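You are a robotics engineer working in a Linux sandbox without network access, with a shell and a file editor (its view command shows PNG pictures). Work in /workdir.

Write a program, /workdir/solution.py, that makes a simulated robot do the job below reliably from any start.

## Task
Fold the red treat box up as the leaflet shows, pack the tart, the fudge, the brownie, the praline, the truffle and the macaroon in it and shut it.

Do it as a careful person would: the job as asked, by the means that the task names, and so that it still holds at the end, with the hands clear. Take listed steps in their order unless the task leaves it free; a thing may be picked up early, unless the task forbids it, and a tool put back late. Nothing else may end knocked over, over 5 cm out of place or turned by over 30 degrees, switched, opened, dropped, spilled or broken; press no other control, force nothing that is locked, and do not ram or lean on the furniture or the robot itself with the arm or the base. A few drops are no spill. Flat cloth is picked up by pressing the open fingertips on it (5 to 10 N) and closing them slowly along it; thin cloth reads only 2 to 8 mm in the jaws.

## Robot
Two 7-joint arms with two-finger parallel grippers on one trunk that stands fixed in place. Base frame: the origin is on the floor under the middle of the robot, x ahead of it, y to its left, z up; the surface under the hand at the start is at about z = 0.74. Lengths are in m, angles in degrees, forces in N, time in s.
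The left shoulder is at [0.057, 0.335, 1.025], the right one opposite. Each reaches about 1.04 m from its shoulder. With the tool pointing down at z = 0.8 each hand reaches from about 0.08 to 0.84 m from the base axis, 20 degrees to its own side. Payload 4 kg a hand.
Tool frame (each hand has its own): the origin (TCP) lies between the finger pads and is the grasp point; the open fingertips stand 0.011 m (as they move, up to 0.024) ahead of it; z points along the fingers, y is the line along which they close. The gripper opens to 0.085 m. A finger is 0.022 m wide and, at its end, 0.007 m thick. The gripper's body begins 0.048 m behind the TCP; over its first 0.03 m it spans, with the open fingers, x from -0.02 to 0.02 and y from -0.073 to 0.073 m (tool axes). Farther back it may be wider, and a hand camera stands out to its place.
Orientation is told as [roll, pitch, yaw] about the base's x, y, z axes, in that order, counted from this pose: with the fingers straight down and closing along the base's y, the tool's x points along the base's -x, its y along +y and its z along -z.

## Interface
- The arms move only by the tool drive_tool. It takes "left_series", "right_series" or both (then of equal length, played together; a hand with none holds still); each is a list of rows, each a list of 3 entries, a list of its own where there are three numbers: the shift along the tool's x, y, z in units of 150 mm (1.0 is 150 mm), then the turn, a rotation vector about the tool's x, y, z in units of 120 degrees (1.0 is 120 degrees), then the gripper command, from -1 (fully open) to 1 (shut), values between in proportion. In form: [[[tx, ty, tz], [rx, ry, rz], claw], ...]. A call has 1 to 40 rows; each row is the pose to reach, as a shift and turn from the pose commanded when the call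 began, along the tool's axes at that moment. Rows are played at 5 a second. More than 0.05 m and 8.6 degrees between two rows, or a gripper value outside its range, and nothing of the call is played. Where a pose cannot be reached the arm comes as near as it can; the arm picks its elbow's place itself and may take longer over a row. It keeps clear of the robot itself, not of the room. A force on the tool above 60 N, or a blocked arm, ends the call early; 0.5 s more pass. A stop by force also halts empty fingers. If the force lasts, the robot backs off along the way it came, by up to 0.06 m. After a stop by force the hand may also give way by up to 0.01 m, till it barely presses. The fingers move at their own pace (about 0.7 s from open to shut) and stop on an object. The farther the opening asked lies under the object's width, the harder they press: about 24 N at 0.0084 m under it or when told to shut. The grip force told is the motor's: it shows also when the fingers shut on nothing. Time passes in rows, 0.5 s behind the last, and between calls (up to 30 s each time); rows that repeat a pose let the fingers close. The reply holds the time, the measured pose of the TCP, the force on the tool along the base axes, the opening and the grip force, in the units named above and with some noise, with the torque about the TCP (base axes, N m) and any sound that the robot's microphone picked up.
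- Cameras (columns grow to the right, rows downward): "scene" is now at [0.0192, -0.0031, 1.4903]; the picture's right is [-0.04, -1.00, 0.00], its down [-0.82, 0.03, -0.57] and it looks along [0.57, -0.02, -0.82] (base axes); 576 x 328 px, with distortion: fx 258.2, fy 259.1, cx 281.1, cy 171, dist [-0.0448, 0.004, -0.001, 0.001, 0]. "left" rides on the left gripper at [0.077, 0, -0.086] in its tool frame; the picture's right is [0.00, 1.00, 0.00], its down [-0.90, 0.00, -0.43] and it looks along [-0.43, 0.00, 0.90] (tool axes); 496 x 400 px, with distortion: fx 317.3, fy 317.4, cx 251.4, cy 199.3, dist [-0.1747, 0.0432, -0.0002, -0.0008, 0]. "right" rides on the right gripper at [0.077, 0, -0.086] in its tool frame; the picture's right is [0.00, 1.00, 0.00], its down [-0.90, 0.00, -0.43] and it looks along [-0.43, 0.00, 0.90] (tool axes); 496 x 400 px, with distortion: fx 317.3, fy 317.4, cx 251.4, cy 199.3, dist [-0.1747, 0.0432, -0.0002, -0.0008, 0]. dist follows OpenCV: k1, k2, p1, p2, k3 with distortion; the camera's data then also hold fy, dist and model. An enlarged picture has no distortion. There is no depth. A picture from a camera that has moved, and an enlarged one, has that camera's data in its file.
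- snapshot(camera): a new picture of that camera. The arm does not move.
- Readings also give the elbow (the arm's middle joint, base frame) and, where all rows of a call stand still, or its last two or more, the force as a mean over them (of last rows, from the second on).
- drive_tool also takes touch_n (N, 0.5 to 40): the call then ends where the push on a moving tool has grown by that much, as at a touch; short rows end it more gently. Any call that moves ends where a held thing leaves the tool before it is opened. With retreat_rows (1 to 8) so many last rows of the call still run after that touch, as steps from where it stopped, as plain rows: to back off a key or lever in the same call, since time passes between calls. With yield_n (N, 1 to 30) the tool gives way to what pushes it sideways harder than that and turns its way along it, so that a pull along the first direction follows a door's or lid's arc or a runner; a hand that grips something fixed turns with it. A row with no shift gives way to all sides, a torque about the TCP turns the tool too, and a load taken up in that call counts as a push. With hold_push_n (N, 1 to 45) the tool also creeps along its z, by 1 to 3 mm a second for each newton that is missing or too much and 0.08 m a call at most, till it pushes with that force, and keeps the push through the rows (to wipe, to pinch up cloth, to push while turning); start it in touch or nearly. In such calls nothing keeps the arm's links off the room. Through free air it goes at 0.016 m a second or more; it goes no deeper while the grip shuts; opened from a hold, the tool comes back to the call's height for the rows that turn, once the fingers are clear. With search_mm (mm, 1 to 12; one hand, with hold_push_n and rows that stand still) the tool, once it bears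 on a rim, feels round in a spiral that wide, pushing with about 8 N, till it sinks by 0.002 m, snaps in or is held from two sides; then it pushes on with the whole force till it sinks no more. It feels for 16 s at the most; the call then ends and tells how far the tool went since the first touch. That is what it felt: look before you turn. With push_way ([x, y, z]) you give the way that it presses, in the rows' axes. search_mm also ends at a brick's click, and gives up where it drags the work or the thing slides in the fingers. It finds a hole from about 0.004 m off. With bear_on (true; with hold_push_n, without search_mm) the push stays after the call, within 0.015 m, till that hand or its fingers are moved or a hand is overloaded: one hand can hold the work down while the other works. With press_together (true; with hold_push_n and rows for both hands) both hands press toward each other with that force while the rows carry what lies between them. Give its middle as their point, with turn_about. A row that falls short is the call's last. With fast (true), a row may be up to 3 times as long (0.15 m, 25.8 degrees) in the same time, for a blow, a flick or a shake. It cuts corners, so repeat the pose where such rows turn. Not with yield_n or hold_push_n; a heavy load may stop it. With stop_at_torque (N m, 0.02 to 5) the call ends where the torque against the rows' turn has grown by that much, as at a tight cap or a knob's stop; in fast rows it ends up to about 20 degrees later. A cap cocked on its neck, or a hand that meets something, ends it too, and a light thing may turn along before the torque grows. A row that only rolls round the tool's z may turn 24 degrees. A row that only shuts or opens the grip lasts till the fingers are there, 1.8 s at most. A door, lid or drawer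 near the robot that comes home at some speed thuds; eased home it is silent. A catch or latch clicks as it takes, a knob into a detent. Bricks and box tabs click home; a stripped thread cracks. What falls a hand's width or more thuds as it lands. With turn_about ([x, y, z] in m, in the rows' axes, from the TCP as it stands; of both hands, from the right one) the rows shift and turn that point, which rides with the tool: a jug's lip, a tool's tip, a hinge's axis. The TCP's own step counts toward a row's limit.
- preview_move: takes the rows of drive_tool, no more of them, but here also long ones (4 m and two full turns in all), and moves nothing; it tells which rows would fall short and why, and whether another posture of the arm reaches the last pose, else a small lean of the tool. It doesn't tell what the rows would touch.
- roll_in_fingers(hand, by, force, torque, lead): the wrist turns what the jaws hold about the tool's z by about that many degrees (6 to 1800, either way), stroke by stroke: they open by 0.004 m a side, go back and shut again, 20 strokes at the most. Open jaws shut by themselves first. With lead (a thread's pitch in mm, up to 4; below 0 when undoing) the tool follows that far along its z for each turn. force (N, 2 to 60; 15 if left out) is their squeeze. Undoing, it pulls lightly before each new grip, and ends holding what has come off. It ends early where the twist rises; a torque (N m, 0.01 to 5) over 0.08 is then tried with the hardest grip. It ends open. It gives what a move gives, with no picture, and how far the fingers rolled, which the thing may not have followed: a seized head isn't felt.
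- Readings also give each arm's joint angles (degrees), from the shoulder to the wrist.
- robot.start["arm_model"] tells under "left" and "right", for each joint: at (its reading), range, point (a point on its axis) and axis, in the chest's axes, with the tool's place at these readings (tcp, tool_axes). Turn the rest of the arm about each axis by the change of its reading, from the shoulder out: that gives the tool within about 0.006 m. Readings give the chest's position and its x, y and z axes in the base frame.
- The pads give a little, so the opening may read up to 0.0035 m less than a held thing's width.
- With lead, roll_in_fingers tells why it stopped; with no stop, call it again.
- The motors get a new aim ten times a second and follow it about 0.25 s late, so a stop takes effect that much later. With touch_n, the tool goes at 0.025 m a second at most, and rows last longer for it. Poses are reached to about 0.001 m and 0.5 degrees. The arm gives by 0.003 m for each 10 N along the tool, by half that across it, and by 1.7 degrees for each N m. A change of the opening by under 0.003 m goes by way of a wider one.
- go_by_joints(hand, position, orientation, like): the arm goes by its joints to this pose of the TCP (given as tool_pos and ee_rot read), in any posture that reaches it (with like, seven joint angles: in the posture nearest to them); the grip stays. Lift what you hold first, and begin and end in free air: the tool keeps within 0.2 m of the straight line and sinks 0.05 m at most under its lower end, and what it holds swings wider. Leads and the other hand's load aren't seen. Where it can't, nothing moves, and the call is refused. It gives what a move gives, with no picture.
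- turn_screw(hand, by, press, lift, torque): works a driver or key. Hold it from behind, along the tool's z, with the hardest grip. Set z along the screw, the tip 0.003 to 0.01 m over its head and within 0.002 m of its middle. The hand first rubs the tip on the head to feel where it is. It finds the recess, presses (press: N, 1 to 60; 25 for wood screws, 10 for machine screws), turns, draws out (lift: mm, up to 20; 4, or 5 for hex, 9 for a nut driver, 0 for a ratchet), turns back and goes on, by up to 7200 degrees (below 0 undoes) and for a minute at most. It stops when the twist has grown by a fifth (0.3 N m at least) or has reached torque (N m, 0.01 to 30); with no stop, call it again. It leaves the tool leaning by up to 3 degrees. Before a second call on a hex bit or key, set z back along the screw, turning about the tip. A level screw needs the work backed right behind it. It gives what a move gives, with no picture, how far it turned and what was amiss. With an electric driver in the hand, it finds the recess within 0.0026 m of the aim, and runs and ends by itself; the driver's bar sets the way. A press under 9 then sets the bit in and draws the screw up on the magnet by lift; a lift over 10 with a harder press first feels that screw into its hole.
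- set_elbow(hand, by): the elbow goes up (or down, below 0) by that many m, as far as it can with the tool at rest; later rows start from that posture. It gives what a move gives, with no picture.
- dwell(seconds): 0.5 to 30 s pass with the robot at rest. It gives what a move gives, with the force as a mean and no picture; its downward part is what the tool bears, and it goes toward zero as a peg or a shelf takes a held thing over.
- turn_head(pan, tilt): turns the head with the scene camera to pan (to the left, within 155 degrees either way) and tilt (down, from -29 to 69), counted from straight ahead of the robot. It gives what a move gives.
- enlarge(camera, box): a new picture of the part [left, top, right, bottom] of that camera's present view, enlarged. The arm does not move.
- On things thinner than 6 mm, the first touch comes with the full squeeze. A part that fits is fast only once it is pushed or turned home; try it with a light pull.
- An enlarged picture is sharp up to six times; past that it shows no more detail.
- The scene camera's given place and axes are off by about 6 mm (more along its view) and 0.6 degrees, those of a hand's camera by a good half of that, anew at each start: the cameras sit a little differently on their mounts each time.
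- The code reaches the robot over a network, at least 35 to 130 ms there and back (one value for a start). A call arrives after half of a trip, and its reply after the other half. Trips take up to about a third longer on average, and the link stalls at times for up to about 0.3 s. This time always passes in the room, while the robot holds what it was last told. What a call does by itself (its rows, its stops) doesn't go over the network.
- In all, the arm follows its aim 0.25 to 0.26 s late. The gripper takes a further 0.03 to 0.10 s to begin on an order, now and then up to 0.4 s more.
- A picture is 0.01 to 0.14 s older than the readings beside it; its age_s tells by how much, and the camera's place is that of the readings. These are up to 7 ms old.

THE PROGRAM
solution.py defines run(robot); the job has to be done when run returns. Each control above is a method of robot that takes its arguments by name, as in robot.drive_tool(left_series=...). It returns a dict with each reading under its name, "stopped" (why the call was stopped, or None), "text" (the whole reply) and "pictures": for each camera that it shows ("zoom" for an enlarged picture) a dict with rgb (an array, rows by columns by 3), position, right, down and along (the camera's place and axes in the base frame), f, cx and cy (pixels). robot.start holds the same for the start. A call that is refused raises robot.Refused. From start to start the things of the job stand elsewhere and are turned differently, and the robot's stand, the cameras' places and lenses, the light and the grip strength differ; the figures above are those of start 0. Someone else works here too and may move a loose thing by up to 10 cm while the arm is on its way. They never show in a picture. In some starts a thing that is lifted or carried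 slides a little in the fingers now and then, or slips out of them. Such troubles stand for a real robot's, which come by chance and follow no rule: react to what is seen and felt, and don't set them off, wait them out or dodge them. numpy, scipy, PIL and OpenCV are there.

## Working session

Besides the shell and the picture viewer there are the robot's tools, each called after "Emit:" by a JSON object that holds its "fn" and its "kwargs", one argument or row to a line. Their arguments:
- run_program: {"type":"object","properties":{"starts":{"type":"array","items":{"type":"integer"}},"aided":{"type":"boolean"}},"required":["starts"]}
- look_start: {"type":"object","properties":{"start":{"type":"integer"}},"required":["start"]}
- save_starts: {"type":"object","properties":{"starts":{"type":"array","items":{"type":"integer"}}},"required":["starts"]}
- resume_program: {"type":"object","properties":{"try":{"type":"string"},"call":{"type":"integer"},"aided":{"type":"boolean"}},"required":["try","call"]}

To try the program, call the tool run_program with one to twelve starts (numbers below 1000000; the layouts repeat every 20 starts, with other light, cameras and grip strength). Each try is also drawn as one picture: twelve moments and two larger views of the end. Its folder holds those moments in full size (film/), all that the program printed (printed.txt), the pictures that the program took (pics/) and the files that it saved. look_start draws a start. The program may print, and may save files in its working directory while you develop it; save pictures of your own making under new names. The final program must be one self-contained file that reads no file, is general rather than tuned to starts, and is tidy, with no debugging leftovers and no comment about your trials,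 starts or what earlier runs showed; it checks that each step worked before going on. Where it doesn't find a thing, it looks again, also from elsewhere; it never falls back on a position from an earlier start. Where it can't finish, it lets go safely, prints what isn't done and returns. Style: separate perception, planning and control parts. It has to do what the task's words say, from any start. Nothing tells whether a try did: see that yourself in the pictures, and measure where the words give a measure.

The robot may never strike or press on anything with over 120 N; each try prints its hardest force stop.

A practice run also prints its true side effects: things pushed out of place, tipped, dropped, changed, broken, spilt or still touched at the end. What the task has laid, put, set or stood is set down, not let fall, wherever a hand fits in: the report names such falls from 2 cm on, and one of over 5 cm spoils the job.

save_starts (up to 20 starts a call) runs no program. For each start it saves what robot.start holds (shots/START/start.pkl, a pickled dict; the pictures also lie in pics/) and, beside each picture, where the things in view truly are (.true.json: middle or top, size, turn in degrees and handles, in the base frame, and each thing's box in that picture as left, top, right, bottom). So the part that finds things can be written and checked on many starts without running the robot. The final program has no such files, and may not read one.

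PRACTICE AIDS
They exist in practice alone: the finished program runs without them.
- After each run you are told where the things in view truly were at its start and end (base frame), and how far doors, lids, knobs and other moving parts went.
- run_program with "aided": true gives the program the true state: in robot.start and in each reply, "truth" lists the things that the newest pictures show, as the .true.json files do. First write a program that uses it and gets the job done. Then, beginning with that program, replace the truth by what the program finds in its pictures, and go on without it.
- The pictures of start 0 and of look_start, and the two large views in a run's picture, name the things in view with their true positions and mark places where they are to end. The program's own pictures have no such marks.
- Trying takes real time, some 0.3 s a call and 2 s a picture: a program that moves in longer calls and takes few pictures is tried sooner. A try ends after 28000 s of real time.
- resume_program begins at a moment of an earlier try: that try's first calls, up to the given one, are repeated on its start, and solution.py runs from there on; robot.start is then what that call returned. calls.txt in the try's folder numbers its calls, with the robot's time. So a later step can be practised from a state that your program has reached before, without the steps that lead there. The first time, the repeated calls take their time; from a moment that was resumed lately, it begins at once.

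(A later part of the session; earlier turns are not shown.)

```bash
cd /workdir; cat src/c_perception.py
```

```text
# ======================================================================================
# Perception
# ======================================================================================

CAMERA_SPREAD = {"scene": (0.007, 0.7), "left": (0.004, 0.4), "right": (0.004, 0.4)}  # m, degrees
PROBE = 1.6  # pixels to either side of an edge at which its two colours are read
WORST_MISFIT = 3.4


def sample(image, pixels, outside=0.0):
    flat = np.asarray(pixels, np.float32).reshape(-1, pixels.shape[-2], 2)
    values = cv2.remap(image, flat[..., 0], flat[..., 1], cv2.INTER_LINEAR, borderValue=outside)
    return values.reshape(pixels.shape[:-1] + image.shape[2:])


class View:
    """A picture, its camera, and the balls that stand for the arms in it."""

    def __init__(self, camera, picture, arms, error):
        self.camera, self.picture, self.arms = camera, picture, arms
        self.rgb = cv2.GaussianBlur(picture["rgb"].astype(np.float32), (0, 0), 0.6)
        red, green = self.rgb[..., 0], self.rgb[..., 1]
        self.redness, self.red_light = (red - green) / (red + green + 12), red - 1.1 * green
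        self.size = vec(*self.rgb.shape[1::-1])
        self.focal = vec(picture["f"], picture.get("fy", picture["f"]))
        self.centre = vec(picture["cx"], picture["cy"])
        self.distortion = np.asarray(picture.get("dist", np.zeros(5)), float)
        self.mount(error)

    def mount(self, error):
        """Correct the camera's told place by a shift and a turn in its own axes."""
        told = np.array([self.picture[key] for key in ("right", "down", "along")]).T
        self.eye = np.array(self.picture["position"]) + told @ error[:3]
        self.axes = told @ cv2.Rodrigues(np.radians(error[3:]))[0]

    def project(self, points):
        local = (points - self.eye) @ self.axes
        plane = np.clip(local[..., :2] / np.maximum(local[..., 2:], 1e-3), -1.5, 1.5)
        (k1, k2, p1, p2, k3), x, y = self.distortion, plane[..., 0], plane[..., 1]
        r2 = x * x + y * y
        skew = np.stack([2 * p1 * x * y + p2 * (r2 + 2 * x * x), p1 * (r2 + 2 * y * y) + 2 * p2 * x * y], axis=-1)
        return (plane * (1 + r2 * (k1 + r2 * (k2 + r2 * k3)))[..., None] + skew) * self.focal + self.centre

    def shows(self, points, margin=4):
        """Which points lie in the picture and are not hidden by an arm."""
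        pixels = self.project(points)
        shown = np.all((pixels > margin) & (pixels < self.size - 1 - margin), axis=-1)
        rays = points - self.eye
        depth = np.linalg.norm(rays, axis=-1)
        for *middle, radius in self.arms:
            to_ball = np.array(middle) - self.eye
            if norm(to_ball) > radius * 1.1:
                along = rays @ to_ball / depth
                shown &= (to_ball @ to_ball - along ** 2 > radius ** 2) | (along < 0) | (along > depth + radius)
        return shown


class Edges:
    """The points on the rims of some panels at which a view should show red beside another colour."""

    def __init__(self, view, box, names):
        self.view = view
        owner = np.concatenate([[name] * len(PANELS[name].rim) for name in names])
        flat = np.vstack([PANELS[name].rim for name in names])
        points = np.vstack([box.point(name, PANELS[name].rim) for name in names])
        ways = np.vstack([PANELS[name].rim_way @ box.places[name][0].T for name in names])
        rays = points - view.eye
        across = np.cross(rays, ways)
        slant = np.linalg.norm(across, axis=1) / np.linalg.norm(rays, axis=1)
        across *= (PROBE / view.focal[0] / np.maximum(slant, 1e-6))[:, None]
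        (met_a, red_a), (met_b, red_b) = (box.cast(view.eye, rays + side * across) for side in (-0.05, 0.05))
        across *= np.where(red_a, 1, -1)[:, None]
        keep = (red_a != red_b) & ((met_a == owner) | (met_b == owner)) & (slant > 0.3) & view.shows(points)
        keep[keep] = box.cast(view.eye, (rays - 2.2 * across)[keep])[1] & ~box.cast(view.eye, (rays + 1.3 * across)[keep])[1]
        self.owner, self.flat, self.pixels = owner[keep], flat[keep], view.project(points[keep])
        run = view.project(points[keep] + ways[keep] * 0.001) - self.pixels
        normal = run[:, ::-1] * vec(1, -1) / np.linalg.norm(run, axis=1)[:, None]
        outward = view.project(points[keep] + across[keep]) - self.pixels
        self.normal = normal * np.sign(np.sum(normal * outward, axis=1))[:, None]
        self.pixel_size = np.linalg.norm(rays[keep], axis=1) / view.focal[0]

    def __len__(self):
        return len(self.pixels)

    def _profile(self, image, offsets):
        return sample(image, self.pixels[:, None] + self.normal[:, None] * offsets[:, None])

    def _contrast(self, offsets):
        inside, outside = (self._profile(self.view.redness, offsets + side) for side in (-PROBE, PROBE))
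        return np.clip((inside - 0.22) / 0.1, 0, 1) * np.clip((inside - outside - 0.04) / 0.14, 0, 1)

    def agreement(self):
        """For each point, from 0 to 1, how well the picture shows such an edge just there."""
        return self._contrast(np.zeros(1))[:, 0] if len(self) else np.zeros(0)

    def find(self, reach):
        """Keep the points that have an edge within reach (m), and note how far off it lies."""
        if not len(self):
            return self
        span = np.maximum(reach / self.pixel_size, 2.0)
        offsets = np.arange(-np.ceil(span.max()) - 1, np.ceil(span.max()) + 1.1, 0.5)
        drop = self._profile(self.view.red_light, offsets - 0.75) - self._profile(self.view.red_light, offsets + 0.75)
        before, here, after = drop[:, :-2], drop[:, 1:-1], drop[:, 2:]
        offsets = offsets[1:-1]
        peak = (here >= before) & (here > after) & (here > 6) & (self._contrast(offsets) > 0.5)
        places = offsets + 0.25 * (after - before) / np.maximum(2 * here - before - after, 1e-6)
        places = np.where(peak & (np.abs(offsets) <= span[:, None]), places, np.inf)
        nearest = places[np.arange(len(self)), np.abs(places).argmin(axis=1)]
        keep = np.isfinite(nearest)
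        self.pixels = self.pixels[keep] + self.normal[keep] * nearest[keep, None]
        self.owner, self.flat, self.normal = self.owner[keep], self.flat[keep], self.normal[keep]
        self.pixel_size = self.pixel_size[keep]
        self.groups = {name: self.owner == name for name in np.unique(self.owner)}
        return self

    def misses(self, box):
        """How many pixels each found edge lies off the model."""
        points = np.zeros((len(self), 3))
        for name, chosen in self.groups.items():
            points[chosen] = box.point(name, self.flat[chosen])
        return np.sum((self.pixels - self.view.project(points)) * self.normal, axis=1)


def fit_box(views, box, names, folds=(), errors=None, reaches=(0.008, 0.004, 0.002)):
    """Move the model until the rims of the named panels lie on the edges in the pictures.

    The given folds may turn. With errors (by camera) the cameras' mounts are corrected in it as well.
    """
    cameras = sorted({view.camera for view in views}) if errors is not None else []
    start, values = box, np.zeros(3 + len(folds) + 6 * len(cameras))
    spread = np.concatenate([[0.01, 0.01, 4.0], [4.0] * len(folds)] + [np.repeat(CAMERA_SPREAD[c], 3) for c in cameras])

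    def model(v):
        v = v * spread
        for camera, error in zip(cameras, v[3 + len(folds):].reshape(-1, 6)):
            errors[camera] = error
        for view in views if cameras else []:
            view.mount(errors[view.camera])
        frame = Frame(start.frame.origin + vec(v[0], v[1], 0), start.frame.yaw + v[2])
        return Box(frame, {**start.angles, **{name: start.angles[name] + d for name, d in zip(folds, v[3:])}})

    def residuals(v):
        trial = model(v)
        misses = np.concatenate([edges.misses(trial) for edges in found]) / softness
        return np.append(np.sign(misses) * np.sqrt(np.log1p(misses ** 2)) * softness * 0.6, v)

    for reach in reaches:
        box, softness = model(values), reach / 0.002
        found = [edges for edges in (Edges(view, box, names).find(reach) for view in views) if len(edges)]
        if found:
            values = least_squares(residuals, values, method="lm", diff_step=None, max_nfev=12 * len(values)).x
    return model(values)


def agreement(views, box, names):
    return np.concatenate([Edges(view, box, names).agreement() for view in views])


def search_fold(views, box, family, low, high):
    """The box with the first of these panels at the angle for which the pictures best show their rims."""
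    step = min(1.5, np.degrees(0.0025 / PANELS[family[0]].length))
    trials = [box.folded({family[0]: angle}) for angle in np.arange(low, high + 0.1, step)]
    return max(trials, key=lambda trial: np.sum(agreement(views, trial, family) - 0.35))


class Plan:
    """A view redrawn as seen from straight above, true for what lies at one height."""

    def __init__(self, view, low, high, height, pixel):
        self.low, self.pixel, self.height = vec(*low), pixel, height
        x, y = np.meshgrid(*(np.arange(a, b, pixel) for a, b in zip(low, high)), indexing="ij")
        self.points = points = np.stack([x, y, np.full_like(x, height)], axis=-1)
        pixels = view.project(points)
        self.rgb, self.redness = sample(view.rgb, pixels), sample(view.redness, pixels)
        self.shown = view.shows(points, margin=1)
        self.eye = view.eye

    def cells(self, points):
        """Columns and rows of points given in the base frame."""
        return ((np.asarray(points)[..., :2] - self.low) / self.pixel)[..., ::-1]

    def place(self, cell):
        return np.append(self.low + np.asarray(cell)[::-1] * self.pixel, self.height)

    def at_height(self, points, height):
        """Where the lines of sight through these points pass a height."""
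        rays = points - self.eye
        return self.eye + rays * ((height - self.eye[2]) / np.minimum(rays[..., 2:], -0.02))

    def covered(self, *solids):
        """What convex solids, each told by its corners, cover."""
        mask = np.zeros(self.shown.shape, np.uint8)
        for corners in solids:
            cells = np.round(self.cells(self.at_height(corners, self.height)) * 16).astype(np.int32)
            cv2.fillConvexPoly(mask, cv2.convexHull(cells), 1, shift=4)
        return mask

    def silhouette(self, box):
        return self.covered(*(box.point(name, panel.corners) for name, panel in PANELS.items()))


def grown(mask, cells):
    return cv2.dilate(mask.astype(np.uint8), cv2.getStructuringElement(cv2.MORPH_ELLIPSE, (2 * cells + 1,) * 2)) > 0


def find_box(view, box, reach, swing):
    """Look for the box's red shape within reach (m) and swing (degrees) of where it was."""
    origin, size = box.frame.origin, 0.45
    plan = Plan(view, origin[:2] - reach - size, origin[:2] + reach + size, origin[2], 0.005)
    picture = (np.clip((plan.redness - 0.26) / 0.08, -1, 1) * plan.shown).astype(np.float32)
    rim, best = int(reach / plan.pixel), (-np.inf, box)
    for yaw in wrap(box.frame.yaw + np.arange(-swing, swing, 3.0)):
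        shape = plan.silhouette(Box(Frame(origin, yaw), box.angles))[rim:-rim, rim:-rim]
        template = (2.0 * shape - grown(shape, 5)).astype(np.float32)
        _, score, _, cell = cv2.minMaxLoc(cv2.matchTemplate(picture, template, cv2.TM_CCORR))
        if score > best[0]:
            shift = (vec(*cell[::-1]) - rim) * plan.pixel
            best = (score, Box(Frame(origin + vec(*shift, 0), yaw), box.angles))
    return best[1]


class Table:
    """The table top as the scene camera shows it: where it ends, and what stands on it."""

    def __init__(self, view, box):
        self.plan = plan = Plan(view, (0.1, -0.95), (1.05, 0.65), box.frame.origin[2], 0.005)
        card = plan.silhouette(box)
        beside = -plan.redness[grown(card, 8) & ~grown(card, 2) & plan.shown]
        green = plan.shown & (-plan.redness > np.percentile(beside, 60) - 0.05)
        broad = cv2.morphologyEx((green | grown(card, 2)).astype(np.uint8), cv2.MORPH_OPEN, np.ones((9, 9)))
        labels = cv2.connectedComponents(broad)[1]
        whole = green & (labels == np.bincount(labels[card > 0]).argmax())
        self.top = cv2.fillConvexPoly(np.zeros_like(card), cv2.convexHull(cv2.findNonZero(whole.astype(np.uint8))), 1) > 0
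        self.free = self.top & (green | grown(card, 2))
        self.leaflet = grown(~grown(~(self.top & plan.shown & ~self.free), 7), 7)

    def _depth(self, mask, points):
        inside, outside = (cv2.distanceTransform(m.astype(np.uint8), cv2.DIST_L2, 5) for m in (mask, ~mask))
        depth = (inside - outside - np.where(mask, 0.5, -0.5)).astype(np.float32) * self.plan.pixel
        return sample(depth, self.plan.cells(points), outside=-0.2)

    def room(self, points):
        """How far points are from anything but the box, or from the table's edge; below 0 where they are not clear."""
        return self._depth(self.free, points)

    def support(self, points):
        """How far points lie inside the table's edge."""
        return self._depth(self.top, points)

    def off_leaflet(self, points):
        """How far points are in front of the leaflet, which leans back."""
        return np.minimum(self._depth(~self.leaflet, points), 0.2) + 0.45 * (points[..., 2] - self.plan.height)


def tint(rgb):
    """Lightness, red over green and green over blue, all as logarithms."""
    red, green, blue = np.moveaxis(np.log(rgb + 6.0), -1, 0)
    return np.stack([(red + green + blue) / 3, red - green, green - blue], axis=-1)


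def hull(points):
    """The outline round points of a plan in mm, its area and its middle."""
    outline = cv2.convexHull((points[:, :2] * 1000).astype(np.float32))
    moments = cv2.moments(outline)
    return outline, moments["m00"], vec(moments["m10"], moments["m01"], 0) / moments["m00"] / 1000


class Blob:
    """A patch in a plan that is neither table nor card."""

    def __init__(self, plan, mask, colour):
        self.plan, self.tint = plan, colour
        self.outline, self.area, middle = hull(plan.points[mask])
        self.middle = middle + UP * plan.height
        self.fullness = min(1.0, mask.sum() * (plan.pixel * 1000) ** 2 / self.area / 1.03)

    def as_treat(self, treat, box):
        """How badly the patch fits a treat, and the piece that it would be."""
        def seen_at(place):
            return hull(self.plan.at_height(place.point(treat.shape), self.plan.height))

        def overlap(place):
            outline, area, _ = seen_at(place)
            common = cv2.intersectConvexConvex(outline, self.outline)[0]
            return common / (area + self.area - common)

        foot = vec(*self.middle[:2], box.frame.origin[2] + CARD * box.encloses(self.middle))
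        foot += (self.middle - seen_at(Frame(foot, 0))[2]) * (1, 1, 0)
        place = max((Frame(foot, yaw) for yaw in ([0] if treat.is_round else range(0, 180, 3))), key=overlap)
        colour = norm((self.tint - treat.tint) / (0.3, 0.1, 0.15)) if treat.is_upright else 1.6 + max(0.15 - self.tint[1], 0) / 0.04
        return colour + 7 * (1 - overlap(place) * self.fullness), Piece(treat, place.origin, place.yaw)


def strangeness(plan, card, bare):
    """How far each cell's colour is from the table's and the card's, 1 being clearly apart; and the table's tint."""
    tints = tint(plan.rgb)
    ground = np.median(tints[bare], axis=0)
    around = cv2.medianBlur((np.where(bare, tints[..., 0], ground[0]) * 40).astype(np.uint8), 61) / 40
    from_table = np.maximum.reduce([(tints[..., 0] - np.maximum(around, ground[0])) / 0.26,
                                    (tints[..., 1] - ground[1]) / 0.13, (tints[..., 2] - ground[2]) / 0.26])
    reds = tints[plan.shown & card & (plan.redness > 0.3)]
    red = np.median(reds, axis=0) if len(reds) > 200 else ground + (0, 1.1, 0)
    from_card = np.maximum((red[1] - tints[..., 1]) / 0.33, (tints[..., 2] - red[2]) / 0.55)
    return np.minimum(np.where(grown(~card, 4), from_table, 9), np.where(grown(card, 4), from_card, 9)), ground


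def find_blobs(view, box, table, middle, reach, known):
    """Patches of a treat's size on the table or in the box, within reach (m) of a point, apart from known pieces."""
    plan = Plan(view, middle[:2] - reach, middle[:2] + reach, box.frame.origin[2] + 0.011, 0.0015)
    card, support = plan.silhouette(box) > 0, table.support(plan.points)
    seen = plan.shown & (support > 0)
    bare = seen & ~grown(card, 6) & (plan.redness < 0.06)
    if bare.sum() < 200:
        return []
    strange, ground = strangeness(plan, card, bare)
    seen &= plan.covered(*(piece.corners for piece in known)) == 0
    blobs = []
    for level in (0.75, 1.0, 1.5):
        mask = (seen & (strange > level)).astype(np.uint8)
        for hole in cv2.findContours(mask, cv2.RETR_LIST, cv2.CHAIN_APPROX_SIMPLE)[0]:
            if cv2.contourArea(hole) * plan.pixel ** 2 < 0.002:
                cv2.drawContours(mask, [hole], 0, 1, cv2.FILLED)
        count, labels = cv2.connectedComponents(grown(~grown(mask == 0, 4), 4).astype(np.uint8))
        for patch in (labels == label for label in range(1, count)):
            whole = plan.shown[grown(patch, 2)].all() and patch[1:-1, 1:-1].sum() == patch.sum()
            alone = support[patch].mean() > 0.015 and np.median(strange[grown(patch, 6) & ~grown(patch, 2)]) < 0.7
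            if whole and alone and 0.0003 < patch.sum() * plan.pixel ** 2 < 0.004:
                blobs.append(Blob(plan, grown(patch, 1) & (mask > 0), tint(plan.rgb[~grown(~patch, 2)].mean(axis=0)) - ground))
    return blobs


def name_blobs(blobs, expected, fallen, box):
    """The treats that these patches can be; expected gives each as it was last seen, or None. Fallen ones may lie any way up."""
    fits, found = [], {}
    for name, last in expected.items():
        for treat in [TREATS[name]] + (TREATS[name].tumbled() if name in fallen else []):
            for misfit, piece in (blob.as_treat(treat, box) for blob in blobs):
                fits.append((misfit - 1.5 * (last is not None and norm(last.origin - piece.origin) < 0.025), name, piece))
    for misfit, name, piece in sorted(fits, key=lambda fit: fit[0]):
        if misfit < WORST_MISFIT and name not in found and all(norm(piece.origin - taken.origin) > 0.025 for taken in found.values()):
            found[name] = piece
    return found


def red_beyond(view, box):
    """The area (m2) of card that a view shows close round the model's outline, but outside it."""
    plan = Plan(view, box.frame.origin[:2] - 0.25, box.frame.origin[:2] + 0.25, box.frame.origin[2], 0.001)
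    card = plan.silhouette(box)
    return np.sum(grown(card, 25) & ~grown(card, 4) & plan.shown & (plan.redness > 0.26)) * plan.pixel ** 2


class Eyes:
    """Takes pictures and keeps track of the box in them."""

    def __init__(self, robot, hands):
        self.robot, self.hands = robot, hands
        self.errors = {camera: np.zeros(6) for camera in CAMERA_SPREAD}
        self.wide = None

    def snap(self, camera):
        picture = self.robot.snapshot(camera=camera)["pictures"][camera]
        view = View(camera, picture, self.hands.balls(), self.errors[camera])
        self.wide = view if camera == "scene" else self.wide
        return view

    def zoom(self, points, margin=9):
        pixels = self.wide.project(points)
        low = np.clip(pixels.min(axis=0) - margin, 0, self.wide.size - 40)
        high = np.clip(pixels.max(axis=0) + margin, low + 40, self.wide.size)
        picture = self.robot.enlarge(camera="scene", box=[int(v) for v in (*low, *high)])["pictures"]["zoom"]
        return View("scene", picture, self.hands.balls(), self.errors["scene"])

    def zoom_on(self, box):
        return self.zoom(np.vstack([box.point(name, panel.corners) for name, panel in PANELS.items()]))

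    @staticmethod
    def _steady(views, box, names, reaches):
        """The box fitted by the named panels, and whether the pictures bear it out."""
        box = fit_box(views, box, names, [name for name in names if box.angles[name]], reaches=reaches)
        marks = agreement(views, box, names)
        return box, marks.sum() > 25 and marks.mean() > 0.6

    def locate(self, box, names, reach):
        """Search the table for the box."""
        box = find_box(self.snap("scene"), box, reach, 60)
        box, sure = self._steady([self.zoom_on(box)], box, names, (0.016, 0.008, 0.004, 0.002))
        if not sure:
            raise Failure("the box is not to be seen")
        return box

    def calibrate(self, views, box):
        """Find the cameras' true mounts from several views of the flat blank."""
        errors = dict(self.errors)
        box = fit_box(views, box, list(PANELS), errors=errors, reaches=(0.02, 0.012, 0.008, 0.004, 0.002, 0.002))
        for view in views:
            edges = Edges(view, box, list(PANELS))
            expected = len(edges)
            if len(edges.find(0.002)) <= 0.6 * expected:
                raise Failure("the cameras do not agree on where the blank is")
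        self.errors = errors
        self.wide.mount(errors["scene"])
        return box

    def survey(self, box, search, hands=()):
        """The box as it is now; search gives the range of angles of each panel that may have moved."""
        steady = [name for name in PANELS if name not in with_offspring(search)]
        views = [self.zoom_on(box)] + [self.snap(hand) for hand in hands]
        fitted, sure = self._steady(views, box, steady, (0.008, 0.004, 0.002))
        if not sure:
            fitted = self.locate(box, steady, 0.2)
            views[0] = self.zoom_on(fitted)
        for name, (low, high) in search.items():
            fitted = search_fold(views, fitted, with_offspring([name], search), low, high)
        folds = [name for name in PANELS if fitted.angles[name] or name in search]
        return fit_box(views, fitted, list(PANELS), folds, reaches=(0.003, 0.003, 0.002))
```

```bash
cd /workdir; cat src/d_planning.py src/e_control.py
```

```text
# ======================================================================================
# Planning (box axes, unless a Frame or Pose is returned)
# ======================================================================================

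LID = LID_FOLD - FLAP_FOLD
BEST_PLACE = vec(0.47, -0.17)
WRISTS_APART = 0.2


def lean_in_reach(hand, frame, points, lean=(0, 0), ease=(1.0, 1.0), others=()):
    """The lean nearest to the wished one at which a hand reaches these points and keeps off the other hand's poses.

    ease weighs a change along x and y.
    """
    extra = np.stack(np.meshgrid(*[np.arange(-30.0, 31.0)] * 2), axis=-1).reshape(-1, 2)
    tilts = np.radians(extra + lean)
    size = np.linalg.norm(tilts, axis=1, keepdims=True)
    ups = frame.way(np.hstack([tilts * np.sinc(size / np.pi), np.cos(size)]))
    wrists = frame.point(np.atleast_2d(points))[:, None] + ups * (WRIST_TO_TCP + tip_reach(0))
    spans = np.linalg.norm(wrists - SHOULDER[hand], axis=-1)
    misses = np.abs(spans - np.clip(spans, *WRIST_RANGE)).max(axis=0)
    for other in others:
        misses += np.maximum(WRISTS_APART - np.linalg.norm(wrists - other.wrist, axis=-1), 0).max(axis=0) / 5
    return extra[np.argmin(misses * 5000 + np.linalg.norm(extra / ease, axis=1))] + lean


def bearable(hand, pose):
    """How hard an arm can bear down at a pose; stretched out, it gives too much."""
    return float(np.interp(norm((pose.tip - SHOULDER[hand])[:2]), [0.6, 0.79, 0.87, 0.93], [32, 27, 20, 17]))


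def tip_droop(lean):
    """How much lower than its middle a leaning fingertip's corner is."""
    return HALF_FINGER * sind(abs(lean[0])) + 0.0075 * sind(abs(lean[1]))


def choose_work_place(table, frame):
    """Where the blank lies on the table, in reach of both hands and with room for them; None if it lies well."""
    needs = [(*point[:2], 0.012) for panel in PANELS.values() for point in panel.rim[::12]]
    needs += [(-0.163, 0.03, 0.010), (0.0, 0.232, 0.024), (0.18, 0.15, 0.005)]
    needs = np.array(needs + [(0.215, y, 0.008) for y in np.linspace(-0.28, 0.06, 6)])

    def costs(places, yaw):
        spots = places[:, None] + needs[:, :2] @ turn(UP, yaw)[:2, :2].T
        crowding = np.maximum(needs[:, 2] - table.room(spots), 0).max(axis=1)
        return (crowding / 0.003) ** 2 + np.sum(((places - BEST_PLACE) / 0.05) ** 2, axis=1) + (wrap(yaw) / 3) ** 2

    places = np.stack(np.meshgrid(np.arange(0.36, 0.63, 0.005), np.arange(-0.42, -0.04, 0.01)), axis=-1).reshape(-1, 2)
    options = {yaw: costs(places, yaw) for yaw in (-6, -3, 0, 3, 6)}
    yaw = min(options, key=lambda yaw: options[yaw].min())
    if costs(frame.origin[None, :2], frame.yaw)[0] < options[yaw].min() + 2.0:
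        return None
    return Frame([*places[options[yaw].argmin()], frame.origin[2]], yaw)


def drag_path(frame, goal):
    """Places that take the blank back from the treats and to the goal, and a little past it for the fingers' slip."""
    drawn_back = Frame(frame.point([0, min(0.0, frame.local(goal.origin)[1]) / 2, 0]), frame.yaw)
    past = Frame(goal.origin, frame.yaw + 1.2 * wrap(goal.yaw - frame.yaw))
    return [frame, drawn_back] + [drawn_back.towards(past, share) for share in np.linspace(0, 1, 7)[1:]]


def slide_forward(table, frame):
    """The shift that brings the lid within the left hand's reach and leaves room to take the treats."""
    wished = max(0.0, np.interp(frame.origin[0], [0.39, 0.50], [-0.20, -0.06]) - frame.origin[1])
    shifts = np.stack(np.meshgrid(np.arange(-0.02, 0.031, 0.005), np.arange(0, wished + 0.001, 0.005), [0.0]), axis=-1).reshape(-1, 3)
    costs = ((wished - shifts[:, 1]) / 0.025) ** 2 + (shifts[:, 0] / 0.012) ** 2
    tray = [(x, y, 0) for x in np.linspace(-HALF_WIDTH, HALF_WIDTH, 9) for y in np.linspace(-0.03, HALF_DEPTH, 6)]
    for spots, room in ((tray, 0.048), ([(-0.15, -0.24, 0), (0.205, -0.24, 0)], 0.008)):
        costs += (np.maximum(room - table.room(frame.point(shifts[:, None] + spots)), 0).max(axis=1) / 0.005) ** 2
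    return frame.way(shifts[costs.argmin()])


class Flap:
    """A panel whose parent lies flat, and the fingertip's places when folding it up."""

    def __init__(self, name, along):
        panel = PANELS[name]
        self.out, self.length = panel.out, panel.length
        self.fold = self.out * (panel.corners[0] @ self.out) + np.abs(np.cross(self.out, UP)) * along
        self.yaw = 180 if abs(self.out[0]) > 0.5 else 90

    def beside(self, gap, height):
        return self.fold + self.out * (self.length + HALF_FINGER + gap) + UP * height

    def behind(self, angle):
        """Against the panel's outer face, near its free edge, when it stands at that angle."""
        if angle < 90:
            out, up = self.length * cosd(angle), max(0.001, self.length * sind(angle) - 0.013)
        else:
            out, up = (self.length - 0.013) * vec(cosd(angle), sind(angle))
        return (self.fold + self.out * (out + HALF_FINGER + CARD / 2 * sind(angle))
                + UP * (up + CARD / 2 * (1 - min(0, cosd(angle)))))

    def lean(self, frame, points, wish=(0, 0)):
        return lean_in_reach("right", frame, points, wish, ease=1 - 0.8 * np.abs(self.out[:2]))

    def creasing(self, frame, angle):
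        """The right hand's way under the raised panel and over with it."""
        points = [self.beside(0.008, 0.014), self.beside(0.004, 0.003)] + [self.behind(a) for a in np.linspace(15, angle, 10)]
        way, lean = [], vec(0, 0)
        for point in points:
            lean = self.lean(frame, [point], 0.7 * lean) if way[1:] else self.lean(frame, points[:2])
            way.append(frame.pose(point + UP * tip_droop(lean) / 2, self.yaw, lean))
        return way


def behind_ear(frame, hand, sx, sy, angle, lean):
    """The fingertip low on the outer face of an ear that is turned in by that angle."""
    normal = vec(sx * cosd(angle), sy * sind(angle), 0)
    spot = vec(sx * (HALF_WIDTH + 0.001 - 0.042 * sind(angle)), sy * (EAR_FOLD + 0.042 * cosd(angle)),
               0.008 + 0.006 * sind(max(angle, 0)))
    spot += normal * (CARD / 2 + HALF_FINGER * abs(cosd(angle)) + 0.0075 * abs(sind(angle)))
    return frame.pose(spot, lean=lean_in_reach(hand, frame, spot, lean + 10 * normal[:2], 1 - 0.7 * np.abs(normal[:2])))


def lean_along_front(frame):
    """How far the left hand has to lean along the front wall to reach its foot."""
    return lean_in_reach("left", frame, [0, 0.085, 0.01], ease=(1.0, 0.01))[0]


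def astride_front(frame, inner, outer, height, lean=0):
    """The jaws astride the front wall, their tips at these distances from the box's middle, the inner one so high."""
    along, opening = lean_along_front(frame), max(0.0, outer - inner) / cosd(lean)
    height += HALF_FINGER * sind(abs(along)) / 2 - opening / 2 * sind(lean)
    return frame.pose([0, (inner + outer) / 2, height], lean=(along, lean), opening=opening)


def holding_flap(frame, rise, opening, depth=0.025):
    """The jaws astride the lid's flap, the back wall and the lid being raised as one by that angle."""
    end = vec(0, -HALF_DEPTH, CARD / 2) + (WALL + LID) * vec(0, -cosd(rise), sind(rise))
    spot = end + (PANELS["flap"].length - depth) * vec(0, -cosd(rise + 82), sind(rise + 82))
    return frame.pose(spot, lean=(0, rise * 0.85 - 8), opening=opening)


LID_LEAN, WALL_LEAN = 35, 45


def behind_lid(frame, height):
    """The leaning finger clear of the open lid's end."""
    return frame.pose([0, -0.39, height], 90, (0, -LID_LEAN))


def under_lid_end(frame, rise):
    """The leaning finger under the lid's end, the back wall and the lid being raised as one."""
    end = vec(0, -HALF_DEPTH, CARD / 2) + (WALL + LID) * vec(0, -cosd(rise), sind(rise))
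    spot = end + 0.025 * vec(0, sind(LID_LEAN), -cosd(LID_LEAN)) - 0.0125 * vec(0, cosd(LID_LEAN), sind(LID_LEAN))
    return frame.pose(spot, 90, (0, -LID_LEAN))


def on_lid(frame, swing, radius, lean=LID_LEAN):
    """The fingertip on the lid's outer face, so far from its fold; swing is 90 upright and 180 shut."""
    rise = min(swing, 90)
    fold = vec(0, -HALF_DEPTH - WALL * cosd(rise), CARD / 2 + WALL * sind(rise))
    gap = CARD / 2 + HALF_FINGER * abs(sind(swing + lean))
    spot = fold + radius * vec(0, -cosd(swing), sind(swing)) - gap * vec(0, sind(swing), cosd(swing))
    return frame.pose(spot, 90, (0, -lean))


def down_behind_lid(frame):
    """The finger's way up with the lid's end, and down behind the lid to the foot of the back wall."""
    way = [under_lid_end(frame, rise) for rise in (22, 30, 38, 48, 58)]
    way += [on_lid(frame, *stage) for stage in ((65, 0.158), (72, 0.12, WALL_LEAN), (72, 0.05, WALL_LEAN))]
    return way + [frame.pose([0, -0.154, 0.045], 90, (0, -WALL_LEAN))]


def against_back_wall(frame):
    """The finger's way that turns the back wall upright."""
    return [frame.pose([0, y, z], 90, (0, -WALL_LEAN)) for y, z in ((-0.154, 0.02), (-0.135, 0.025), (-0.118, 0.033), (-0.104, 0.037))]


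FINGER = [(0.0, 0.0075, 0.011), (0.007, 0.013, 0.0135), (0.022, 0.014, 0.0135), (0.036, 0.022, 0.0195),
          (0.044, 0.027, 0.0195), (0.051, 0.0315, 0.0195), (0.07, 0.0315, 0.0195)]  # up from its tip, thickness, half width
HAND_CAMERA = [(0.108, 0.097, -0.025), (0.108, 0.097, 0.025)]  # its lowest corners: up from the fingertips, x, y
PITCHES = (0, 5, -5, 10, -10, 15, 20, 25, 30)
TAKING_PLAY, LEAVING_PLAY = 0.014, 0.006  # by which the jaws stand wider than a treat
CARRY_LOW, CARRY_HIGH = 0.04, 0.076
OVER_WALLS, OVER_LID = 0.09, 0.22
BESIDE_LID = 0.17


def passing_height(frame, start, end):
    """How high the fingertips have to pass from one point to another while the lid stands open."""
    x, y, _ = frame.local(np.linspace(start, end, 20)).T
    return OVER_LID if np.any((np.abs(x) < BESIDE_LID + 0.03) & (y < -0.1)) else OVER_WALLS


def clearance(points, frame, others):
    """How far points are from the walls of the open box, from its lid and from other pieces."""
    x, y, z = np.moveaxis(frame.local(points), -1, 0)
    walls = np.abs(np.maximum(np.abs(x) - HALF_WIDTH, np.abs(y + 0.002) - 0.092)) - CARD
    lid = np.max([np.abs(x) - HALF_WIDTH, y + 0.115, -0.33 - y, z + 0.75 * y + 0.012], axis=0)
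    return np.min([np.maximum(walls, z - WALL - CARD), lid] + [piece.distance(points) for piece in others], axis=0)


def gripping(place, pitch, opening):
    """The jaws round a treat, closing along y of its place, the wrist leaning back by the pitch."""
    return place.pose([0, 0, 0.003 + tip_droop((pitch, 0))], lean=(-pitch, 0), opening=opening)


def hand_fit(hand, origins, yaw, pitch, opening):
    """For a hand gripping at each of these places: points on its outside, and a cost for being out of reach."""
    pose = gripping(Frame(np.zeros(3), yaw), pitch, opening)
    outside = [pose.behind(up, x * half, side * (opening / 2 + thick))
               for up, thick, half in FINGER for x in (-1, 0, 1) for side in (-1, 1)]
    outside += [pose.behind(*corner) for corner in HAND_CAMERA]
    spans = np.linalg.norm(origins[:, None] + pose.wrist + np.outer([0, CARRY_HIGH], UP) - SHOULDER[hand], axis=-1)
    misses = np.abs(spans - np.clip(spans, *WRIST_RANGE)).max(axis=1)
    return origins[:, None] + outside, (misses / 0.004) ** 2


class Transfer:
    """How a hand takes a piece and where it puts it. It keeps its pitch, so that the treat stays level."""

    def __init__(self, hand, pitch, name, piece, frame, table, others):
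        self.hand, self.pitch, self.name, self.treat = hand, pitch, name, piece.treat
        taking, self.grasp, self.span, self.gap = min(self._grasps(piece, frame, table, others), key=lambda grasp: grasp[0])
        putting, self.slot = self.find_slot(frame, others)
        self.cost = taking + putting + abs(pitch) / 8

    def _grasps(self, piece, frame, table, others):
        """The ways to take the piece: cost, place, the piece's width between the jaws, and the hand's clearance."""
        treat = piece.treat
        for yaw in np.arange(-120, 111, 10) if treat.is_round else wrap(piece.yaw + np.arange(0, 360, 90)):
            span = treat.size[int(abs(wrap(yaw - piece.yaw, 180)) < 45)]
            if -120 <= yaw <= 110 and (span - treat.width < 0.004 or not treat.is_upright):
                for aside in (0.0, -0.004, 0.004):
                    grasp = Frame(Frame(piece.origin, yaw).point([aside, 0, 0]), yaw)
                    outside, cost = hand_fit(self.hand, grasp.origin[None], yaw, self.pitch, span + TAKING_PLAY)
                    gap = clearance(outside, frame, others).min()
                    crowding = max(0.0, 0.012 - gap, 0.015 - table.off_leaflet(outside).min())
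                    camera_out = max(0.0, -table.support(grasp.point([[0.1, 0, 0]]))[0])
                    cost += (crowding / 0.003) ** 2 + (yaw / 70) ** 2 + min(camera_out / 0.02, 2) + abs(aside) / 0.0005
                    yield cost[0], grasp, span, gap

    def find_slot(self, frame, others):
        """The cost and the place of the best room in the box, as near to the treat's own slot as can be."""
        treat = TREATS[self.name]
        shifts = np.stack(np.meshgrid(*[np.arange(-0.12, 0.121, 0.004)] * 2, [0.0]), axis=-1).reshape(-1, 3)
        shifts = shifts[np.abs(treat.slot + shifts)[:, :2].max(axis=1) < 0.081 - treat.size[0] / 2]
        body = np.vstack([treat.outline, (treat.outline + np.roll(treat.outline, 1, axis=0)) / 2, np.zeros(3)])
        origins, options = frame.point(treat.slot + shifts), []
        for turned in (0, -90, 90):
            yaw = frame.yaw + turned
            outside, cost = hand_fit(self.hand, origins, yaw, self.pitch, self.span + LEAVING_PLAY)
            gap = clearance(np.hstack([outside, origins[:, None] + Frame(UP * 0.001, yaw).point(body)]), frame, others).min(axis=1)
            cost += (np.maximum(0.002 - gap, 0) / 0.001) ** 2 + np.linalg.norm(shifts, axis=1) / 0.004 + abs(turned) / 20
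            options.append((cost.min(), Piece(self.treat, origins[cost.argmin()], yaw)))
        return min(options, key=lambda option: option[0])

    def carrying(self, frame, start, opening):
        """The way from a place to over the slot: round the lid, low over the table, higher over the walls."""
        x, y, _ = frame.local(start.origin)
        round_lid = [frame.point([np.copysign(max(abs(x), BESIDE_LID), x), at, 0]) for at in (y, -0.03) if y < -0.1]
        corners = [start.origin, *round_lid, self.slot.origin]
        spots = np.vstack([np.linspace(a, b, 2 + int(norm(b - a) / 0.025)) for a, b in zip(corners, corners[1:])])
        heights = np.interp(np.abs(frame.local(spots)[:, :2]).max(axis=1) - HALF_DEPTH, [0.075, 0.11], [CARRY_HIGH, CARRY_LOW])
        spots[:, 2] = frame.origin[2] + heights - 0.003
        return [gripping(Frame(spot, yaw), self.pitch, opening)
                for spot, yaw in zip(spots, np.linspace(start.yaw, self.slot.yaw, len(spots)))]


def lies_clear(piece, frame):
    """Whether a piece lies in the box and out of the way of the lid's wings and flap."""
    x, y, _ = frame.local(piece.corners).T
    return np.abs(x).max() < 0.085 and y.min() > -0.095 and y.max() < 0.082



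# ======================================================================================
# Control
# ======================================================================================

EASY_POSTURE = [0, 25, 0, 90, 0, 65, 0]


class Hands:
    """Drives the arms along lists of poses and keeps their latest readings."""

    def __init__(self, robot):
        self.robot, self.reply = robot, robot.start
        self.aim, self.clicks = {}, 0
        for hand in SHOULDER:
            width = self.width(hand)
            self.aim[hand] = self.measured(hand, 0.0 if width < 0.012 else min(width, MAX_OPENING))

    def width(self, hand):
        return self.reply[hand + "_gripper_width"]

    def force(self, hand):
        return np.array(self.reply[hand + "_force"])

    def holds(self, hand, force=0.6):
        return self.reply[hand + "_grip_force"] > force and self.width(hand) > 0.0015

    def measured(self, hand, opening):
        axes = Rotation.from_euler("xyz", self.reply[hand + "_ee_rot"], degrees=True).as_matrix() @ TOOL_DOWN
        return Pose(np.array(self.reply[hand + "_tool_pos"]) + axes[:, 2] * tip_reach(opening), axes, opening)

    def balls(self):
        """Balls (middle and radius) that together cover both arms."""
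        balls = []
        for hand, pose in self.aim.items():
            half, elbow = self.width(hand) / 2, np.array(self.reply[hand + "_elbow"])
            finger = [(0.008, half + 0.006, 0.015), (0.024, half + 0.007, 0.016), (0.04, half + 0.01, 0.019),
                      (0.06, half + 0.017, 0.023), (0.085, half / 2 + 0.032, 0.031)]
            balls += [(*pose.behind(up, y=side * out), radius) for up, out, radius in finger for side in (-1, 1)]
            balls.append((*pose.behind(0.128, x=0.072), 0.036))
            for a, b in ((pose.behind(0.135), pose.wrist), (pose.wrist, elbow), (elbow, SHOULDER[hand])):
                balls += [(*middle, 0.064) for middle in np.linspace(a, b, 7)]
        return balls

    def _steps(self, hand, way, step):
        a, steps = self.aim[hand], []
        for b in way:
            spin = Rotation.from_matrix(a.axes.T @ b.axes).as_rotvec()
            length = max(norm(b.tip - a.tip), norm(b.tcp - a.tcp))
            only_rolls = length < 1e-5 and norm(spin[:2]) < 1e-5
            count = max(1, int(np.ceil(max(length / step, np.degrees(norm(spin)) / (22 if only_rolls else 8.3)))))
            for t in np.arange(1, count + 1) / count:
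                steps.append(Pose(a.tip + (b.tip - a.tip) * t, a.axes @ Rotation.from_rotvec(spin * t).as_matrix(),
                                  a.opening + (b.opening - a.opening) * t))
            a = b
        return steps

    def _rows(self, hand, poses):
        a = self.aim[hand]
        return [[(a.axes.T @ (p.tcp - a.tcp) / 0.15).tolist(),
                 (np.degrees(Rotation.from_matrix(a.axes.T @ p.axes).as_rotvec()) / 120).tolist(),
                 float(np.clip(1 - 2 * p.opening / MAX_OPENING, -1, 1))] for p in poses]

    def move(self, step=0.045, push=None, slack=0.015, **options):
        """Take the hands named left= and right= through their poses; tell whether the move was cut short.

        Poses count from where a hand is measured to be, so a load that it bears is carried along.
        push is a force to keep up on the way, slack how far a hand may end from its last pose.
        """
        ways = {hand: self._steps(hand, options.pop(hand), step) for hand in SHOULDER if hand in options}
        count = max(map(len, ways.values()))
        ways = {hand: way + way[-1:] * (count - len(way)) for hand, way in ways.items()}
        if push is not None:
            options.update(hold_push_n=round(norm(push), 2), push_way=(unit(push) @ self.aim[next(iter(ways))].axes).tolist())
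        for first in range(0, count, 40):
            part = {hand: way[first:first + 40] for hand, way in ways.items()}
            rows = {hand + "_series": self._rows(hand, way) for hand, way in part.items()}
            try:
                self.reply = self.robot.drive_tool(**rows, **options)
            except self.robot.Refused as refusal:
                raise Failure("a move was refused: %s" % refusal)
            stopped = self.reply["stopped"]
            self._update({hand: way[-1] for hand, way in part.items()}, stopped)
            if stopped and "touch_n" not in options and "held thing left" not in stopped:
                raise (Blocked if "blocked" in stopped else Failure)(stopped)
            if stopped:
                return True
            for hand, way in part.items():
                if push is None and norm(self.aim[hand].tip - way[-1].tip) > slack:
                    raise Failure("the %s hand did not get where it was sent" % hand)
        return False

    def _update(self, sent, stopped):
        self.clicks += sum(line.count("click") for line in self.reply["text"].splitlines() if line.startswith("heard"))
        for hand in SHOULDER:
            last = sent.get(hand, self.aim[hand])
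            now = self.measured(hand, last.opening)
            astray = norm(now.axes - last.axes) > 0.04 and norm(self.force(hand)) < 2.5
            self.aim[hand] = now if astray or (stopped and hand in sent) else Pose(now.tip, last.axes, last.opening)

    def call(self, control, **arguments):
        """Use one of the robot's controls that leave the tools where they are."""
        with suppress(self.robot.Refused):
            self.reply = getattr(self.robot, control)(**arguments)
            self._update({}, None)

    def swing(self, hand, pose):
        """Go to a pose in free air, into the posture with the elbow up."""
        orientation = Rotation.from_matrix(pose.axes @ TOOL_DOWN).as_euler("xyz", degrees=True)
        try:
            self.reply = self.robot.go_by_joints(hand=hand, position=pose.tcp.tolist(),
                                                 orientation=orientation.tolist(), like=EASY_POSTURE)
            self._update({hand: pose.opened(self.aim[hand].opening)}, self.reply["stopped"])
        except self.robot.Refused:
            halfway = turn(UP, -90 if hand == "left" else 90) @ pose.axes
            self.move(**{hand: [Pose(pose.tip, halfway), pose]})
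            self.call("set_elbow", hand=hand, by=0.2)

    def settle(self, hand, pose, tolerance=0.001, tries=2, limit=25.0):
        """Bring a hand that gives way to a light load exactly to a pose."""
        for _ in range(tries):
            if norm(self.aim[hand].tip - pose.tip) > tolerance and norm(self.force(hand)) < limit:
                self.move(**{hand: [pose] * 2}, slack=0.03)

    def touch(self, hand, shift, force=2.0):
        """Move until the tool meets something; tell whether it did."""
        return self.move(**{hand: [self.aim[hand].moved(shift)]}, touch_n=force)

    def press(self, forces, tolerance=2.5, tries=4):
        """Bear on the work with these forces (by hand), making use of the arms' give."""
        for _ in range(tries):
            ways = {}
            for hand, force in forces.items():
                miss = force + self.force(hand)
                if norm(miss) > tolerance:
                    shift = (miss - self.inward(hand) * miss[2] * SPRAWL) * GIVE
                    ways[hand] = [self.aim[hand].moved(shift * share) for share in (0.35, 0.7, 1.0, 1.0)]
            if not ways:
                return
            self.move(**ways, slack=0.05)

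    def ease_off(self, *hands):
        self.press({hand: np.zeros(3) for hand in hands}, tolerance=4.0)

    def inward(self, hand):
        """The level way from a hand to its shoulder."""
        return unit((SHOULDER[hand] - self.aim[hand].tip) * vec(1, 1, 0))
```

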